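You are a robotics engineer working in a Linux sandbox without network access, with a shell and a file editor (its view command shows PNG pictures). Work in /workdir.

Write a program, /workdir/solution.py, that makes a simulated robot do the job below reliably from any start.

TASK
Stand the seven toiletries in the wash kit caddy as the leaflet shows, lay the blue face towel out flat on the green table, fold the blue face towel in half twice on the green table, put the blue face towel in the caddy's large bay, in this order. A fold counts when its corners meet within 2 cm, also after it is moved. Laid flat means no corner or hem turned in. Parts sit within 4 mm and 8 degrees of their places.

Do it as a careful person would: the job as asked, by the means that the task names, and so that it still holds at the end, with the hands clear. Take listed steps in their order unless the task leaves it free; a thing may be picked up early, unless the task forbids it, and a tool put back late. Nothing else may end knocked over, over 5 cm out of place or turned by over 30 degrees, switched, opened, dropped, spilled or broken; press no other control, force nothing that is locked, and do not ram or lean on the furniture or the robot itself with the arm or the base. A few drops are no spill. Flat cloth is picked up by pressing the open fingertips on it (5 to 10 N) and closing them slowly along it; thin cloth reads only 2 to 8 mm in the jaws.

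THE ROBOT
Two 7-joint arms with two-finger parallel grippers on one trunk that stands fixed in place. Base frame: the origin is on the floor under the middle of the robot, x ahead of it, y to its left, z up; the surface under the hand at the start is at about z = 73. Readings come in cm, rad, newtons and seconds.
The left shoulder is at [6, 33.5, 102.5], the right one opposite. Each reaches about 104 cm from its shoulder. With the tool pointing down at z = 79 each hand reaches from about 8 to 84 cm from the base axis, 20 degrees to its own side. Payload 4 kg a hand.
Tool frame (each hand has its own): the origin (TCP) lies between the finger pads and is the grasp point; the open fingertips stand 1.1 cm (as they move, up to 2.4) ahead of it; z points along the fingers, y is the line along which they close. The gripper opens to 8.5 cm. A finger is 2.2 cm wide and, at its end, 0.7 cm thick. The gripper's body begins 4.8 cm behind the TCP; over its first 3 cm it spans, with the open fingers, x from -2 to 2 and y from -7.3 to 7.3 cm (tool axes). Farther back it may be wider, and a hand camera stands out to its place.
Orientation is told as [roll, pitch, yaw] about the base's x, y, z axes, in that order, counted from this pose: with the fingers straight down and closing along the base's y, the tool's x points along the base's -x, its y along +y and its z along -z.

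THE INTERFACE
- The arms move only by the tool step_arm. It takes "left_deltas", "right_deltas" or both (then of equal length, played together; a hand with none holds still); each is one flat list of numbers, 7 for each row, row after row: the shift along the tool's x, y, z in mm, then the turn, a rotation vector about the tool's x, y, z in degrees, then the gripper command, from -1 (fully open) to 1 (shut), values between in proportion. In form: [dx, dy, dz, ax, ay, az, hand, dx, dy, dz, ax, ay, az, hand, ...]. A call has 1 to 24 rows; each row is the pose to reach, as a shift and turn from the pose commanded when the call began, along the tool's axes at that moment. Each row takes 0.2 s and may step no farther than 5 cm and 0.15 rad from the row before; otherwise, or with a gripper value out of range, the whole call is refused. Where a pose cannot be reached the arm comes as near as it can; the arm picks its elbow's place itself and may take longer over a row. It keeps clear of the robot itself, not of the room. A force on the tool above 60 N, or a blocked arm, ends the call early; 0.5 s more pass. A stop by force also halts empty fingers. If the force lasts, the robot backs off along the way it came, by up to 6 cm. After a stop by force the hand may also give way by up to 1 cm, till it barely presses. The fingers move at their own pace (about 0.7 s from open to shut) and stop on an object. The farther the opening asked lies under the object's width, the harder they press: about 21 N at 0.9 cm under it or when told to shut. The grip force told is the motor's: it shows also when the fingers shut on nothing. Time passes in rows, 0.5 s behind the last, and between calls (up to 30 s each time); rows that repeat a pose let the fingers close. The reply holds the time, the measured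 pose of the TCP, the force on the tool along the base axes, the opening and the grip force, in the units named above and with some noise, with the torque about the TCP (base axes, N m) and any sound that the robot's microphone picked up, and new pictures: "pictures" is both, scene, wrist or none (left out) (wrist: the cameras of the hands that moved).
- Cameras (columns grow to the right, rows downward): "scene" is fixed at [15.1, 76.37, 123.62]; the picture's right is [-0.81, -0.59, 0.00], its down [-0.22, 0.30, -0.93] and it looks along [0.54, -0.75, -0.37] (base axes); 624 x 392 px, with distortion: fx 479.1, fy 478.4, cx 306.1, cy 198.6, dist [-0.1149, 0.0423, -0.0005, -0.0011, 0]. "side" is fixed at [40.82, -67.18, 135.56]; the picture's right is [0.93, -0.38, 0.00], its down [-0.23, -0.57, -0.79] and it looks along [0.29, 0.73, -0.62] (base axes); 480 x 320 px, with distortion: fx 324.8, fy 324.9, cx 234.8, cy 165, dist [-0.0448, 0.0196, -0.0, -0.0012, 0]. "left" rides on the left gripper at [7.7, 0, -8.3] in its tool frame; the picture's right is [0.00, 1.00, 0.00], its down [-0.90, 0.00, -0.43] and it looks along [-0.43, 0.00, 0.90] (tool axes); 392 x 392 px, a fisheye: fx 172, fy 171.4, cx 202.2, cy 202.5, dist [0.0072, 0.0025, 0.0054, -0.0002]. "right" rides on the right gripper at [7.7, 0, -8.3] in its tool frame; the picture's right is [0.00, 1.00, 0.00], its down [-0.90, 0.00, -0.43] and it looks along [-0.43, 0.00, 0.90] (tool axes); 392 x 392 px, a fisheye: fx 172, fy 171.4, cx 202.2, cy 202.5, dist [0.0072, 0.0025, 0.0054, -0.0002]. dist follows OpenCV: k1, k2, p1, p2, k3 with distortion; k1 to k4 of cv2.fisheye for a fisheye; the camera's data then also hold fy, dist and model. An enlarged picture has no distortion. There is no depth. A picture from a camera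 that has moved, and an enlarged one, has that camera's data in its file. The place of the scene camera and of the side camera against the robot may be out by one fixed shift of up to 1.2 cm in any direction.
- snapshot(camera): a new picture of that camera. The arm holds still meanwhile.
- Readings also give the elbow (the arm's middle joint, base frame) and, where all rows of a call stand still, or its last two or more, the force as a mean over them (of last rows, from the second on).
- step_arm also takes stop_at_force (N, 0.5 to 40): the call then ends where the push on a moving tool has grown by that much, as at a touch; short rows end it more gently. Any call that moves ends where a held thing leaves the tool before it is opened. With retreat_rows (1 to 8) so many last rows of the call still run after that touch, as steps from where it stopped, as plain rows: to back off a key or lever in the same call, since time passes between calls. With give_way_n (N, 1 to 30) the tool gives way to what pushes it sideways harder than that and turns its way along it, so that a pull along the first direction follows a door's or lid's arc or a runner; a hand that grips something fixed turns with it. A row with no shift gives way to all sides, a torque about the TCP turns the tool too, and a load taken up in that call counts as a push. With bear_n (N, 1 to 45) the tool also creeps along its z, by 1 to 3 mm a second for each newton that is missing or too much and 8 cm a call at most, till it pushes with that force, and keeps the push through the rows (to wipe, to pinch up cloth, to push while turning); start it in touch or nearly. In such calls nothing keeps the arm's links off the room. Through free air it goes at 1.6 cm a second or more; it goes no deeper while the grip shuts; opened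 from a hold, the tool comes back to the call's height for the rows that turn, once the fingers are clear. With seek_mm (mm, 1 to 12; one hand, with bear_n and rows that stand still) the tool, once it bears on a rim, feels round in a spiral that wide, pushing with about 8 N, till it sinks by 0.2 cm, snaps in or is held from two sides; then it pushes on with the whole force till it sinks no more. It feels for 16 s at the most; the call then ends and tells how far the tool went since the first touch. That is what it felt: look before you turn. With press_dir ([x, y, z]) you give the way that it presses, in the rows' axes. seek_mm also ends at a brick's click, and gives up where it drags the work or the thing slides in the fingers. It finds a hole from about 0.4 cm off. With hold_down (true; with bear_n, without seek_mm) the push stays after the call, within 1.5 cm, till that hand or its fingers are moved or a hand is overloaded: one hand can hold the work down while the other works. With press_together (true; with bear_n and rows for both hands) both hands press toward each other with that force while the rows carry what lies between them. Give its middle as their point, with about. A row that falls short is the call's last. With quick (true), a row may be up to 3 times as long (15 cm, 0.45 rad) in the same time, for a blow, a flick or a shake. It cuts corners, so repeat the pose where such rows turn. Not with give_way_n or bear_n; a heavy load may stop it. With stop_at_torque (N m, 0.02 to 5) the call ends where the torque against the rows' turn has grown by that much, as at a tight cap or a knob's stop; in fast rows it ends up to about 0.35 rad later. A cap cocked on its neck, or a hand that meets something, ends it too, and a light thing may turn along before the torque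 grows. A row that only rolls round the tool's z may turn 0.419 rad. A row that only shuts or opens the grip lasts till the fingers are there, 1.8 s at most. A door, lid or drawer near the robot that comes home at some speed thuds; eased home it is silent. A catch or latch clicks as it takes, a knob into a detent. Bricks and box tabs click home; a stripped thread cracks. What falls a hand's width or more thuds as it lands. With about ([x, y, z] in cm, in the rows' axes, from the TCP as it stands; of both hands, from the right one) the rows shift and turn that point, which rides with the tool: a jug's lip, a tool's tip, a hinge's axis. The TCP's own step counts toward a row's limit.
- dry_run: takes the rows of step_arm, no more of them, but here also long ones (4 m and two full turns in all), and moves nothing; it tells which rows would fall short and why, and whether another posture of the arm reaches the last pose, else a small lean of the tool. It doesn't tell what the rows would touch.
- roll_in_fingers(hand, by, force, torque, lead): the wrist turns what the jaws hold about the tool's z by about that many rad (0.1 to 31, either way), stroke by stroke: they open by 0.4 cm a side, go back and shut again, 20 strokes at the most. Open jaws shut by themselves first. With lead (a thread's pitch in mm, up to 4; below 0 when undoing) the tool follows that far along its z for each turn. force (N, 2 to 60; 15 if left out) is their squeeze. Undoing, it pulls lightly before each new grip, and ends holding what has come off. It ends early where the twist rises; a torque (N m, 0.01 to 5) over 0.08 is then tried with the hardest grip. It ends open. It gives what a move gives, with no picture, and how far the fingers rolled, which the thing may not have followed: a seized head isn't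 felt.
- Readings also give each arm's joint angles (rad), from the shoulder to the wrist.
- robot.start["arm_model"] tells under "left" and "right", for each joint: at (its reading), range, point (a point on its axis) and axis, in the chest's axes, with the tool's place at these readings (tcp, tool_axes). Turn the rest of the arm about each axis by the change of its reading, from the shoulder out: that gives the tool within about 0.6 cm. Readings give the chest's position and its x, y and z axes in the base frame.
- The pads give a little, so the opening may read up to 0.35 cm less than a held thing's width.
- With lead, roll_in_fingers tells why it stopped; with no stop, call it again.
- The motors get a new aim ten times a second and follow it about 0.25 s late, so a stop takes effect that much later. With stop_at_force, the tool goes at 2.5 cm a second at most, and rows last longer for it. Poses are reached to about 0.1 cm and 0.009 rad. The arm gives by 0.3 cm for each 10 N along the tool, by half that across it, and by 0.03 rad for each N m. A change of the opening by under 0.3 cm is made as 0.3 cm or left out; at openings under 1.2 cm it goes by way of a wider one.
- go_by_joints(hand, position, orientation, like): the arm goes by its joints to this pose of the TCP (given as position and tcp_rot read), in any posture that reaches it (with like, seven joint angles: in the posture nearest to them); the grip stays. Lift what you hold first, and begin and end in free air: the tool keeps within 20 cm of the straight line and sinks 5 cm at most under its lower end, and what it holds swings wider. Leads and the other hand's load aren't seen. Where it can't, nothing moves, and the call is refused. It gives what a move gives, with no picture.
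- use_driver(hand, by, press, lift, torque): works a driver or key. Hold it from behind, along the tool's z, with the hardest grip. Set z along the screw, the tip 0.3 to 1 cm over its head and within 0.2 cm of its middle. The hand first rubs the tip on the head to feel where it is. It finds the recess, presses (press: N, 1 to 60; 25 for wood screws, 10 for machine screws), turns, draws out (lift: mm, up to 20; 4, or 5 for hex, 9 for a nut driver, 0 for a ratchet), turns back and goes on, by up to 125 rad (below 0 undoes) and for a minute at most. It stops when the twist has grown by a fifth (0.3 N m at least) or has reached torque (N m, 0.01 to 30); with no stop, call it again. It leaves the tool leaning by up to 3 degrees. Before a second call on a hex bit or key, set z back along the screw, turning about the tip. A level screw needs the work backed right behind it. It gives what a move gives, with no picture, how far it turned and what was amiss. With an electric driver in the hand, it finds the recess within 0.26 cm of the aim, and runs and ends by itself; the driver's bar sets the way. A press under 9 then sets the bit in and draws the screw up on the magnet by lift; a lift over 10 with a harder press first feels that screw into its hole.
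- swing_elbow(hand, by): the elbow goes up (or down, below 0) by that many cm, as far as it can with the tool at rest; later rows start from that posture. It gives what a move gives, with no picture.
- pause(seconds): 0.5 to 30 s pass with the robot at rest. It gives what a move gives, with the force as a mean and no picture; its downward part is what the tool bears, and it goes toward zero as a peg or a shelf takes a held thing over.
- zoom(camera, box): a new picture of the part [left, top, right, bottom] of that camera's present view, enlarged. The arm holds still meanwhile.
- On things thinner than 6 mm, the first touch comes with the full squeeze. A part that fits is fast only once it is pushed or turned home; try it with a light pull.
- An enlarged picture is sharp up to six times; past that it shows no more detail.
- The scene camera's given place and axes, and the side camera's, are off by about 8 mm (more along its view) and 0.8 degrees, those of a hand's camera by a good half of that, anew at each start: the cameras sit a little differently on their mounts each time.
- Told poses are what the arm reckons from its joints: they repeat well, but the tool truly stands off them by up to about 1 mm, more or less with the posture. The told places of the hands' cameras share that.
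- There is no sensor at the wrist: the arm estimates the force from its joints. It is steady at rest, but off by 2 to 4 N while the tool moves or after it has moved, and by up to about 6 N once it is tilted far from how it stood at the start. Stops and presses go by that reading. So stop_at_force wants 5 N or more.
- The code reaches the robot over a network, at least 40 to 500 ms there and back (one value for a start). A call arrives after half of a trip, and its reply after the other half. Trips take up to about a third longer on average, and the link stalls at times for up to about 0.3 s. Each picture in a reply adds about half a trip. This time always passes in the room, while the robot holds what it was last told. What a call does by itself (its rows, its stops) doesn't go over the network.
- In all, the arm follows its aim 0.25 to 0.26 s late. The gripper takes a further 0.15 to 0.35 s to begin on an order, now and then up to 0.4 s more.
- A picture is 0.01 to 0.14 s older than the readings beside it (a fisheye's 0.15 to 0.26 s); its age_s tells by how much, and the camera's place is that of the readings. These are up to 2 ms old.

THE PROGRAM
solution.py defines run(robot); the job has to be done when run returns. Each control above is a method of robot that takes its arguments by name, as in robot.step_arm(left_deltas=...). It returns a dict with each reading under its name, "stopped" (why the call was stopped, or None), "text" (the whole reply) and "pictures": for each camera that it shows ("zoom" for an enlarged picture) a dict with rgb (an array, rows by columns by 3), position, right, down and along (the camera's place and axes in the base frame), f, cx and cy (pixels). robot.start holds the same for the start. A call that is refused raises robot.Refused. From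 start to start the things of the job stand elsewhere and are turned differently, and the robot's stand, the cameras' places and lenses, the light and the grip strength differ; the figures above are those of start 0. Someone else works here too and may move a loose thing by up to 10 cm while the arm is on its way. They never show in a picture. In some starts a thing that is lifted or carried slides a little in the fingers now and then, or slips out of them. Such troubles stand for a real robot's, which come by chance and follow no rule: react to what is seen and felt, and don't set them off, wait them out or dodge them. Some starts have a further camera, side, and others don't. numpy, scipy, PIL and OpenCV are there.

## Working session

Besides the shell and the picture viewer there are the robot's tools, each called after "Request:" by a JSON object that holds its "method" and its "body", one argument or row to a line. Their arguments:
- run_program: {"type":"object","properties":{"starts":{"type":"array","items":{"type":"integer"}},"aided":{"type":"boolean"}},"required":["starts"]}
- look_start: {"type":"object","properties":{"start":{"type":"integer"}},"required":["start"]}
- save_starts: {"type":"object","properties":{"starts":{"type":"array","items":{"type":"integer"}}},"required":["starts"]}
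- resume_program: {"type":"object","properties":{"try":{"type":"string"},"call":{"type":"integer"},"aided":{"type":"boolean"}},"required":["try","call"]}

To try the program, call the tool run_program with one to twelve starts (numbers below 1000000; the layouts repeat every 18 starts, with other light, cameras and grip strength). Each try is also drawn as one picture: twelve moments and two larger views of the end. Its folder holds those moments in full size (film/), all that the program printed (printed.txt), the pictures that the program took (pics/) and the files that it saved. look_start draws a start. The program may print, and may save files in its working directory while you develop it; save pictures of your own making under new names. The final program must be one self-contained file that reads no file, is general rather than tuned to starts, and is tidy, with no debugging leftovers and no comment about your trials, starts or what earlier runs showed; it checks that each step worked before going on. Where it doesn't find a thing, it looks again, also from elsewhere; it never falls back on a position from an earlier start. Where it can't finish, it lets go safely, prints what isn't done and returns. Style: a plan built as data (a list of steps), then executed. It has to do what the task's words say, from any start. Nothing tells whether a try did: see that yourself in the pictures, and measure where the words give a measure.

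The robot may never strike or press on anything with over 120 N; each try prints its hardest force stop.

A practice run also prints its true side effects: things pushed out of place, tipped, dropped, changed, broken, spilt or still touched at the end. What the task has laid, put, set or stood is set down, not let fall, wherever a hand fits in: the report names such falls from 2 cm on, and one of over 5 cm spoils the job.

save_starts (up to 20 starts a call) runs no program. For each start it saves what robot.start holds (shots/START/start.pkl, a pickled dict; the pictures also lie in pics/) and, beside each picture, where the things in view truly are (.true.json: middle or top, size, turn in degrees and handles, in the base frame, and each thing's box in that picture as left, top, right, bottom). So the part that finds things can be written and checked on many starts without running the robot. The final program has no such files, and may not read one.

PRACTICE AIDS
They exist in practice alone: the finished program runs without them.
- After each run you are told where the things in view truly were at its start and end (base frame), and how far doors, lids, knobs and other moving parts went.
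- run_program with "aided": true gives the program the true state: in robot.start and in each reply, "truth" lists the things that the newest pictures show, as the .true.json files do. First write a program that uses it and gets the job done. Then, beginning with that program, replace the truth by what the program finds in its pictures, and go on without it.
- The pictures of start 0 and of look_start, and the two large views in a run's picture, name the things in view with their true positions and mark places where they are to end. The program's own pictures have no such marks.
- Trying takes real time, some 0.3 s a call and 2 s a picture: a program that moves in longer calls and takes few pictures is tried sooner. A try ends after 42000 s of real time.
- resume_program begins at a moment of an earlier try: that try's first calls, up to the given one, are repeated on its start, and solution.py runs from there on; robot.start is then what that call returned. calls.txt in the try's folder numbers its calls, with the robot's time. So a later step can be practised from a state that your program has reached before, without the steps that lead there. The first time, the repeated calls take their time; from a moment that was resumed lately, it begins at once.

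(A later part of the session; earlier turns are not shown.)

```bash
cd /workdir && wc -l dev/p*.py dev/e8.py dev/dbg.py && cat dev/mk.sh && ls
```

```text
   375 dev/p1_core.py
    98 dev/p2_edges.py
   380 dev/p3_things.py
   587 dev/p4_toiletries.py
   394 dev/p5_towel.py
    83 dev/p6_plan.py
    18 dev/pk.py
    11 dev/pv.py
    47 dev/e8.py
    78 dev/dbg.py
  2071 total
#!/bin/bash
cd /workdir; cat "$@" > solution.py; python3 -m py_compile solution.py; date
__pycache__
dev
pics
runs
shots
solution.py
start0
```

```bash
cd /workdir && cat dev/p1_*.py dev/p2_*.py
```

```text
"""Stand seven toiletries in the wash kit caddy, then lay out, fold and stow the face towel.

Lengths are in cm and angles in rad, in the base frame. A pose is [x, y, z, lean x, lean y, yaw]:
the tool points down, is turned by yaw, and is then leaned by the rotation vector (lean x, lean y).
"""
import itertools
from collections import Counter, namedtuple
from contextlib import suppress
from functools import partial

import cv2
import numpy as np
from scipy import ndimage
from scipy.optimize import least_squares
from scipy.spatial.transform import Rotation

HANDS = ("left", "right")
SIDE = {"left": 1.0, "right": -1.0}
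DOWN = np.diag([-1.0, 1.0, -1.0])
UP = np.array([0.0, 0.0, 1.0])
OPEN = 8.5
WRIST_BEHIND_TCP = 31.0
WRIST_REACH = (26.6, 70.5)
ROW_TURN = 0.13


class Trouble(Exception):
    """A step did not work."""


# ---------------------------------------------------------------- geometry

def unit(v):
    v = np.asarray(v, float)
    return v / (np.linalg.norm(v) + 1e-12)


def heading(angle):
    return np.array([np.cos(angle), np.sin(angle)])


def angle_of(v):
    return float(np.arctan2(v[1], v[0]))


def left_of(v):
    return np.array([-v[1], v[0]])


def wrapped(angle, period=2 * np.pi):
    return (angle + period / 2) % period - period / 2


def turned(vector):
    return Rotation.from_rotvec(vector).as_matrix()


def make_pose(xy, z, yaw=0.0, lean=(0.0, 0.0)):
    return np.array([xy[0], xy[1], z, lean[0], lean[1], yaw], float)


def lean_toward(direction, angle):
    """The lean that swings the fingertips toward a level direction."""
    return -left_of(direction) * angle


def axes_of(pose):
    return turned([pose[3], pose[4], 0.0]) @ turned([0.0, 0.0, pose[5]]) @ DOWN


def pose_of(position, axes, near_yaw):
    back = -axes[:, 2]
    hinge = np.cross(UP, back)
    lean = unit(hinge) * np.arctan2(np.linalg.norm(hinge), back[2])
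    flat = turned(-lean) @ axes @ DOWN
    yaw = near_yaw + wrapped(np.arctan2(flat[1, 0], flat[0, 0]) - near_yaw)
    return np.array([*position, lean[0], lean[1], yaw])


def shifted(pose, shift):
    pose = np.array(pose, float)
    pose[:len(shift)] += shift
    return pose


def raised(pose, by):
    return shifted(pose, [0.0, 0.0, by])


def tip_length(opening):
    """How far the fingertips stand ahead of the TCP."""
    return float(np.interp(opening, [0, 2, 4, 5, 6, 8.5], [2.42, 2.42, 2.27, 2.12, 1.9, 1.1]))


def tips_at(pose, opening=0.0):
    """The TCP pose that puts the fingertips where the given pose is."""
    return shifted(pose, -axes_of(pose)[:, 2] * tip_length(opening))


def tips_of(pose, opening=0.0):
    return shifted(pose, axes_of(pose)[:, 2] * tip_length(opening))


# ---------------------------------------------------------------- cameras

class View:
    """One picture with its camera; `error` is the mount's shift and turn in camera axes."""

    def __init__(self, picture, error=np.zeros(6)):
        self.picture = picture
        self.rgb = picture.get("rgb")
        axes = np.column_stack([picture["right"], picture["down"], picture["along"]])
        self.place = np.asarray(picture["position"], float) + axes @ error[:3]
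        self.axes = axes @ turned(error[3:])
        self.focal = np.array([picture["f"], picture.get("fy", picture["f"])])
        self.middle = np.array([picture["cx"], picture["cy"]])

    def project(self, points):
        local = (np.asarray(points, float) - self.place) @ self.axes
        model, k = self.picture.get("model"), self.picture.get("dist")
        if model == "fisheye":
            radius = np.hypot(local[..., 0], local[..., 1]) + 1e-9
            angle = np.arctan2(radius, local[..., 2])
            scale = angle * np.polyval([k[3], k[2], k[1], k[0], 1.0], angle ** 2) / radius
        else:
            scale = 1.0 / np.maximum(local[..., 2], 1e-3)
            if model == "radial":
                square = np.minimum((local[..., :2] ** 2).sum(-1) * scale ** 2, 2.0)
                scale = scale * (1 + k[0] * square + k[1] * square ** 2)
        return local[..., :2] * scale[..., None] * self.focal + self.middle

    def shows(self, pixels, margin=1.0):
        size = np.array(self.rgb.shape[1::-1])
        return ((pixels >= margin) & (pixels <= size - 1 - margin)).all(-1)

    def hides(self, bodies, points):
        """Which points lie behind one of the bodies, each given by points round it."""
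        mask = np.zeros(self.rgb.shape[:2], np.uint8)
        for body in bodies:
            body = body[(body - self.place) @ self.axes[:, 2] > 1.0]
            if len(body):
                cv2.fillConvexPoly(mask, cv2.convexHull(np.int32(self.project(body))), 1)
        return self.sample(self.project(points), cv2.dilate(mask, np.ones((7, 7)))) > 0

    def sample(self, pixels, image=None):
        """Interpolated values of the picture, or of an image made from it."""
        image = self.rgb if image is None else image
        flat = np.clip(pixels, -9, 9999).astype(np.float32).reshape(-1, 2)
        count = len(flat)
        flat = np.resize(flat, (-(-count // 2048), 2048, 2))
        values = cv2.remap(image.astype(np.float32), flat, None, cv2.INTER_LINEAR,
                           borderMode=cv2.BORDER_REPLICATE)
        return values.reshape(-1, *image.shape[2:])[:count].reshape(pixels.shape[:-1] + image.shape[2:])


# ---------------------------------------------------------------- the robot

class Arm:
    """The kinematic model of one arm, and what is known of its state."""

    def __init__(self, hand, start):
        model = start["arm_model"][hand]
        chest, origin = np.array(start["chest axes"]).T, np.array(start["chest position"])
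        self.hand, self.side = hand, SIDE[hand]
        self.home = np.array(model["at"])
        self.limits = np.array(model["range"])
        self.points = np.array(model["point"]) @ chest.T + origin
        self.hinges = np.array(model["axis"]) @ chest.T
        self.tcp = chest @ model["tcp"] + origin
        self.tool = chest @ np.array(model["tool_axes"]).T
        self.shoulder = self.points[1]
        self.pose = np.zeros(6)
        self.read(start)
        self.asked = self.opening if self.opening > 8.0 else 0.0

    def read(self, reply):
        name = self.hand + "_"
        self.joints = np.array(reply[name + "joint angles"])
        self.opening = reply[name + "grip_width"]
        self.force = np.array(reply[name + "contact_force"])
        self.axes = Rotation.from_euler("xyz", reply[name + "tcp_rot"]).as_matrix() @ DOWN
        position = reply[name + "position"]
        self.pose = pose_of(position, self.axes,
                            self.bearing(position) + self.side * (np.pi - self.joints[6]))

    def bearing(self, place):
        return angle_of(np.asarray(place[:2]) - self.shoulder[:2])

    def last_joint(self, pose):
        """About where the wrist's last joint stands at a pose."""
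        return np.pi - self.side * (pose[5] - self.bearing(pose))

    def is_twisted(self):
        """Whether the posture leaves the upper arm or the forearm little room to turn."""
        return np.abs(self.joints[[0, 2, 4]]).max() > 2.4 or (self.joints[1] < 0 and abs(self.joints[0]) > 1.5)

    def unwound(self, pose, near=None, slack=0.3):
        """The same pose with the full turn of yaw that the wrist can take."""
        near = self.pose[5] if near is None else near
        options = [shifted(pose, [0, 0, 0, 0, 0, 2 * np.pi * k]) for k in range(-3, 4)]
        return min((p for p in options if abs(self.last_joint(p)) <= np.pi + slack),
                   key=lambda p: abs(p[5] - near))

    def stretch(self, pose):
        """How far the wrist would have to go out beyond its reach (above 0) or in (below 0)."""
        distance = np.linalg.norm(pose[:3] - WRIST_BEHIND_TCP * axes_of(pose)[:, 2] - self.shoulder)
        return distance - np.clip(distance, *WRIST_REACH)

    def in_reach(self, pose, level=False):
        """The pose, leaned as little as the reach needs; level keeps both fingertips equally high."""
        direction = heading(self.bearing(pose)) * np.sign(self.stretch(pose))
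        if level:
            direction = heading(pose[5]) * np.sign(heading(pose[5]) @ direction)
        for angle in np.arange(0.0, 0.8, 0.03):
            leaned = shifted(pose, [0, 0, 0, *lean_toward(direction, angle)])
            if self.stretch(leaned) == 0:
                break
        return leaned

    def forward(self, joints):
        """The joints' places, the TCP and the tool's axes at the given joint angles."""
        axes, origin, places = np.eye(3), np.zeros(3), []
        turns = Rotation.from_rotvec(self.hinges * (joints - self.home)[:, None]).as_matrix()
        for turn, point in zip(turns, self.points):
            places.append(axes @ point + origin)
            origin = origin + axes @ (point - turn @ point)
            axes = axes @ turn
        return np.array(places), axes @ self.tcp + origin, axes @ self.tool

    def posture(self, pose):
        """Joint angles for a pose, with the elbow high and a little outward."""
        axes, bearing = axes_of(pose), self.bearing(pose)
        outward = np.append(left_of(heading(bearing)) * self.side, 0.0)

        def misfit(joints):
            places, tcp, tool = self.forward(joints)
            return np.r_[tcp - pose[:3], 30 * Rotation.from_matrix(tool.T @ axes).as_rotvec(),
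                         0.01 * ((places[3] - self.shoulder) @ outward - 4.0),
                         0.5 * max(0.0, abs(joints[6]) - 2.5)]

        guess = np.array([-self.side * bearing, 0.7, 0.0, 1.3, 0.0, 1.1,
                          np.clip(self.last_joint(pose), -2.6, 2.6)])
        low, high = self.limits[:, 0] + 0.05, self.limits[:, 1] - 0.05
        return least_squares(misfit, np.clip(guess, low, high), bounds=(low, high), max_nfev=40).x


class Body:
    """Moves the arms and takes pictures."""

    def __init__(self, robot):
        self.robot = robot
        self.arms = {hand: Arm(hand, robot.start) for hand in HANDS}
        self.camera_error = {hand: np.zeros(6) for hand in HANDS}
        self.lens, self.mount, self.at_rest = {}, {}, True
        for hand, arm in self.arms.items():
            picture = robot.start["pictures"][hand]
            view = View(picture)
            self.lens[hand] = picture
            self.mount[hand] = (arm.axes.T @ (view.place - arm.pose[:3]), arm.axes.T @ view.axes)

    def read(self, reply):
        for arm in self.arms.values():
            arm.read(reply)
        self.at_rest = False
        return reply

    def rest(self, seconds=0.5):
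        if not self.at_rest:
            self.read(self.robot.pause(seconds=seconds))
            self.at_rest = True

    def play(self, rows, **options):
        """Plays rows (pose and opening) for one or both hands; returns why it stopped, or None."""
        count, done = len(next(iter(rows.values()))), 0
        while done < count:
            take = min(24, count - done)
            while take > 1 and any(abs(path[done + take - 1][5] - self.arms[hand].pose[5]) > 2.8
                                   for hand, path in rows.items()):
                take -= 1
            deltas = {}
            for hand, path in rows.items():
                arm, numbers = self.arms[hand], []
                for row in path[done:done + take]:
                    numbers += [*(10 * arm.axes.T @ (row[:3] - arm.pose[:3])),
                                *Rotation.from_matrix(arm.axes.T @ axes_of(row)).as_rotvec(degrees=True),
                                np.clip(1 - 2 * row[6] / OPEN, -1, 1)]
                deltas[hand + "_deltas"] = [float(number) for number in numbers]
            try:
                stopped = self.read(self.robot.step_arm(**deltas, **options))["stopped"]
            except self.robot.Refused as refusal:
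                return f"refused: {refusal}"
            done += take
            for hand, path in rows.items():
                self.arms[hand].asked = path[done - 1][6]
            if stopped:
                return stopped
        return None

    def follow(self, legs, opening=None, step=4.0, rows=1, **options):
        """Straight legs through each hand's poses, at most `step` a row and at least `rows` a leg."""
        legs = {hand: np.atleast_2d(poses) for hand, poses in legs.items()}
        here = {hand: np.append(self.arms[hand].pose, self.arms[hand].asked) for hand in legs}
        paths = {hand: [] for hand in legs}
        for index in range(len(next(iter(legs.values())))):
            there = {hand: np.append(poses[index], here[hand][6] if opening is None else opening)
                     for hand, poses in legs.items()}
            ways = [there[hand] - here[hand] for hand in legs]
            count = int(np.ceil(max(rows, *(np.linalg.norm(way[:3]) / step for way in ways),
                                    *(np.linalg.norm(way[3:6]) / ROW_TURN for way in ways))))
            for hand in legs:
                paths[hand] += list(np.linspace(here[hand], there[hand], count + 1)[1:])
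            here = there
        return self.play(paths, **options)

    def miss(self, hand, pose):
        """How far a hand is from a pose, with a turn counted at a hand's length."""
        arm = self.arms[hand]
        turn = Rotation.from_matrix(arm.axes.T @ axes_of(pose)).magnitude()
        return float(np.linalg.norm(arm.pose[:3] - pose[:3]) + 10 * turn)

    def move(self, legs, opening=None, step=4.0, rows=1, within=1.0):
        """Like follow, but the hands have to arrive."""
        stopped = self.follow(legs, opening, step, rows)
        ends = {hand: np.atleast_2d(poses)[-1] for hand, poses in legs.items()}
        if not stopped and max(self.miss(hand, end) for hand, end in ends.items()) > within:
            stopped = self.follow(ends, opening, step=min(step, 2.0))
        if stopped or max(self.miss(hand, end) for hand, end in ends.items()) > within:
            raise Trouble(stopped or "a hand did not reach its place")

    def grip(self, hands, opening, rows=1):
        return self.follow({hand: self.arms[hand].pose for hand in hands}, opening, rows=rows)

    def swing(self, hand, pose):
        """Goes by the joints, through free air, and ends in a roomy posture."""
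        arm = self.arms[hand]
        orientation = Rotation.from_matrix(axes_of(pose) @ DOWN).as_euler("xyz")
        try:
            self.read(self.robot.go_by_joints(
                hand=hand, position=[float(v) for v in pose[:3]],
                orientation=[float(v) for v in orientation], like=[float(v) for v in arm.posture(pose)]))
        except self.robot.Refused:
            pass
        if self.miss(hand, pose) > 0.5 or abs(arm.pose[5] - pose[5]) > 1.0:
            self.move({hand: pose})

    def camera(self, hand, pose=None):
        """The hand's camera, at the present or another pose, without a picture."""
        pose = self.arms[hand].pose if pose is None else pose
        offset, axes = self.mount[hand]
        right, down, along = (axes_of(pose) @ axes).T
        return View(dict(self.lens[hand], position=pose[:3] + axes_of(pose) @ offset,
                         right=right, down=down, along=along), self.camera_error[hand])

    def camera_over(self, hand, place, yaw, lean=(0.0, 0.0)):
        """The pose that puts the hand's camera at a place."""
        pose = make_pose(place, place[2], yaw, lean)
        return shifted(pose, -axes_of(pose) @ self.mount[hand][0])

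    def look(self, hand, points):
        """An enlarged picture from the hand's camera that holds the given points."""
        self.rest()
        camera = self.camera(hand)
        pixels = camera.project(np.reshape(points, (-1, 3)))
        size = np.array(camera.rgb.shape[1::-1])
        low, high = np.clip(pixels.min(0), 30, size - 70), np.clip(pixels.max(0), 70, size - 30)
        middle, half = (low + high) / 2, np.maximum((high - low) / 2, 20)
        box = np.r_[np.maximum(middle - half, 0), np.minimum(middle + half, size)]
        reply = self.robot.zoom(camera=hand, box=[int(round(v)) for v in box])
        return View(reply["pictures"]["zoom"], self.camera_error[hand])


def block(middle, half):
    """The eight corners of an upright box."""
    signs = np.array([[x, y, z] for x in (-1, 1) for y in (-1, 1) for z in (-1, 1)])
    return np.asarray(middle, float) + signs * np.asarray(half, float)


# ---------------------------------------------------------------- fitting outlines to pictures

def ring(middle, radius, count=32):
    """Points on a level circle, and the directions along it (counterclockwise)."""
    outward = heading(np.linspace(0, 2 * np.pi, count, endpoint=False)).T
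    flat = np.zeros((count, 1))
    return np.stack([middle + np.hstack([radius * outward, flat]), np.hstack([left_of(outward.T).T, flat])], 1)


def stroke(start, end, count=8, spare=0.25):
    """Points on a straight edge, and the direction along it."""
    start, end = np.asarray(start, float), np.asarray(end, float)
    along = unit(end - start)
    points = np.linspace(start + spare * along, end - spare * along, count)
    return np.stack([points, np.tile(along, (count, 1))], 1)


def rectangle(middle, size, count=8, spare=0.25):
    corners = middle + np.array([[1, -1, 0], [1, 1, 0], [-1, 1, 0], [-1, -1, 0]]) * [size[0] / 2, size[1] / 2, 0]
    return np.vstack([stroke(corners[k - 1], corners[k], count, spare) for k in range(4)])


def reverse(outline):
    return outline * [[1.0], [-1.0]]


def placed(outline, origin, axes):
    return outline @ axes.T + [origin, np.zeros(3)]


class Trace:
    """Where a picture shows an outline: the first clear step of colour, coming from its left side."""

    def __init__(self, view, outline, reach):
        points = outline[:, 0]
        pixels = view.project(points)
        along = view.project(points + 0.01 * outline[:, 1]) - pixels
        self.across = -left_of(-along.T).T / np.linalg.norm(along, axis=1, keepdims=True)
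        self.scale = np.abs((points - view.place) @ view.axes[:, 2]) / view.focal[0]
        span = int(np.clip(reach / np.median(self.scale), 2, 60)) + 3
        steps = np.arange(-span, span + 1)
        lines = pixels[:, None] + steps[:, None] * self.across[:, None]
        beside = left_of(self.across.T).T[:, None]
        colours = np.mean([view.sample(lines + k * beside) for k in (-2, -1, 0, 1, 2)], 0)
        change = np.linalg.norm(colours[:, 2:] - colours[:, :-2], axis=2)
        before = np.cumsum(np.maximum(change - 8, 0), 1)
        merit = np.minimum(change, 40 + 0.1 * change)[:, 2:-1] - 0.5 * before[:, :-3]
        rows, best = np.arange(len(points)), merit.argmax(1) + 2
        for _ in range(2):
            best = np.clip(best + (change[rows, best + 1] > change[rows, best]), 1, change.shape[1] - 2)
        low, peak, high = (change[rows, best + k] for k in (-1, 0, 1))
        offset = steps[best + 1] + np.clip(0.5 * (high - low) / np.maximum(2 * peak - low - high, 1e-6), -1, 1)
        self.pixels = pixels + offset[:, None] * self.across
        self.inside = view.shows(lines[:, 0]) & view.shows(lines[:, -1])
        self.found = self.inside & (peak > 12)

    def misses(self, view, outline):
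        """How far each point of the outline lies from the traced edge."""
        return ((view.project(outline[:, 0]) - self.pixels) * self.across).sum(1) * self.scale * self.found


def fit_outlines(scene, guess, reaches, spread=None):
    """Tunes the numbers for which scene(numbers) gives pairs of a view and an outline.

    Returns the numbers and the share of the outlines that then lies on an edge.
    """
    numbers = guess = np.array(guess, float)
    weight = 0.0 if spread is None else 0.02 / np.asarray(spread)
    for reach in reaches:
        traces = [Trace(view, outline, reach) for view, outline in scene(numbers)]

        def misses(values):
            return np.concatenate([trace.misses(*pair) for trace, pair in zip(traces, scene(values))])

        numbers = least_squares(lambda values: np.r_[misses(values), (values - guess) * weight], numbers,
                                loss="cauchy", f_scale=max(0.02, reach / 5), max_nfev=25).x
    found = np.concatenate([trace.found for trace in traces])
    inside = np.concatenate([trace.inside for trace in traces])
    near = np.abs(misses(numbers)) < np.maximum(0.06, np.concatenate([trace.scale for trace in traces]))
    return numbers, float((found & near).sum() / max(inside.sum(), 0.5 * len(inside)))


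def sharpness(view, outline, placings):
    """Rates many placings of an outline's points by the steps of colour across it."""
    along = view.project(outline[:, 0] + 0.01 * outline[:, 1]) - view.project(outline[:, 0])
    x, y = left_of(along.T) / np.linalg.norm(along, axis=1)
    down, right = np.gradient(cv2.GaussianBlur(np.sqrt(np.float32(view.rgb)), (0, 0), 1.5), axis=(0, 1))
    tensor = np.dstack([(right * right).sum(2), (right * down).sum(2), (down * down).sum(2)])
    steps = (view.sample(view.project(placings), tensor) * np.column_stack([x * x, 2 * x * y, y * y])).sum(-1)
    return (1 - 0.35 / (np.sqrt(np.abs(steps)) + 0.35)).mean(-1)


def lattice(steps, counts):
    """All combinations of up to so many steps either way."""
    rows = (step * np.arange(-count, count + 1) for step, count in zip(steps, counts))
    return np.stack(np.meshgrid(*rows), -1).reshape(-1, len(steps))
```

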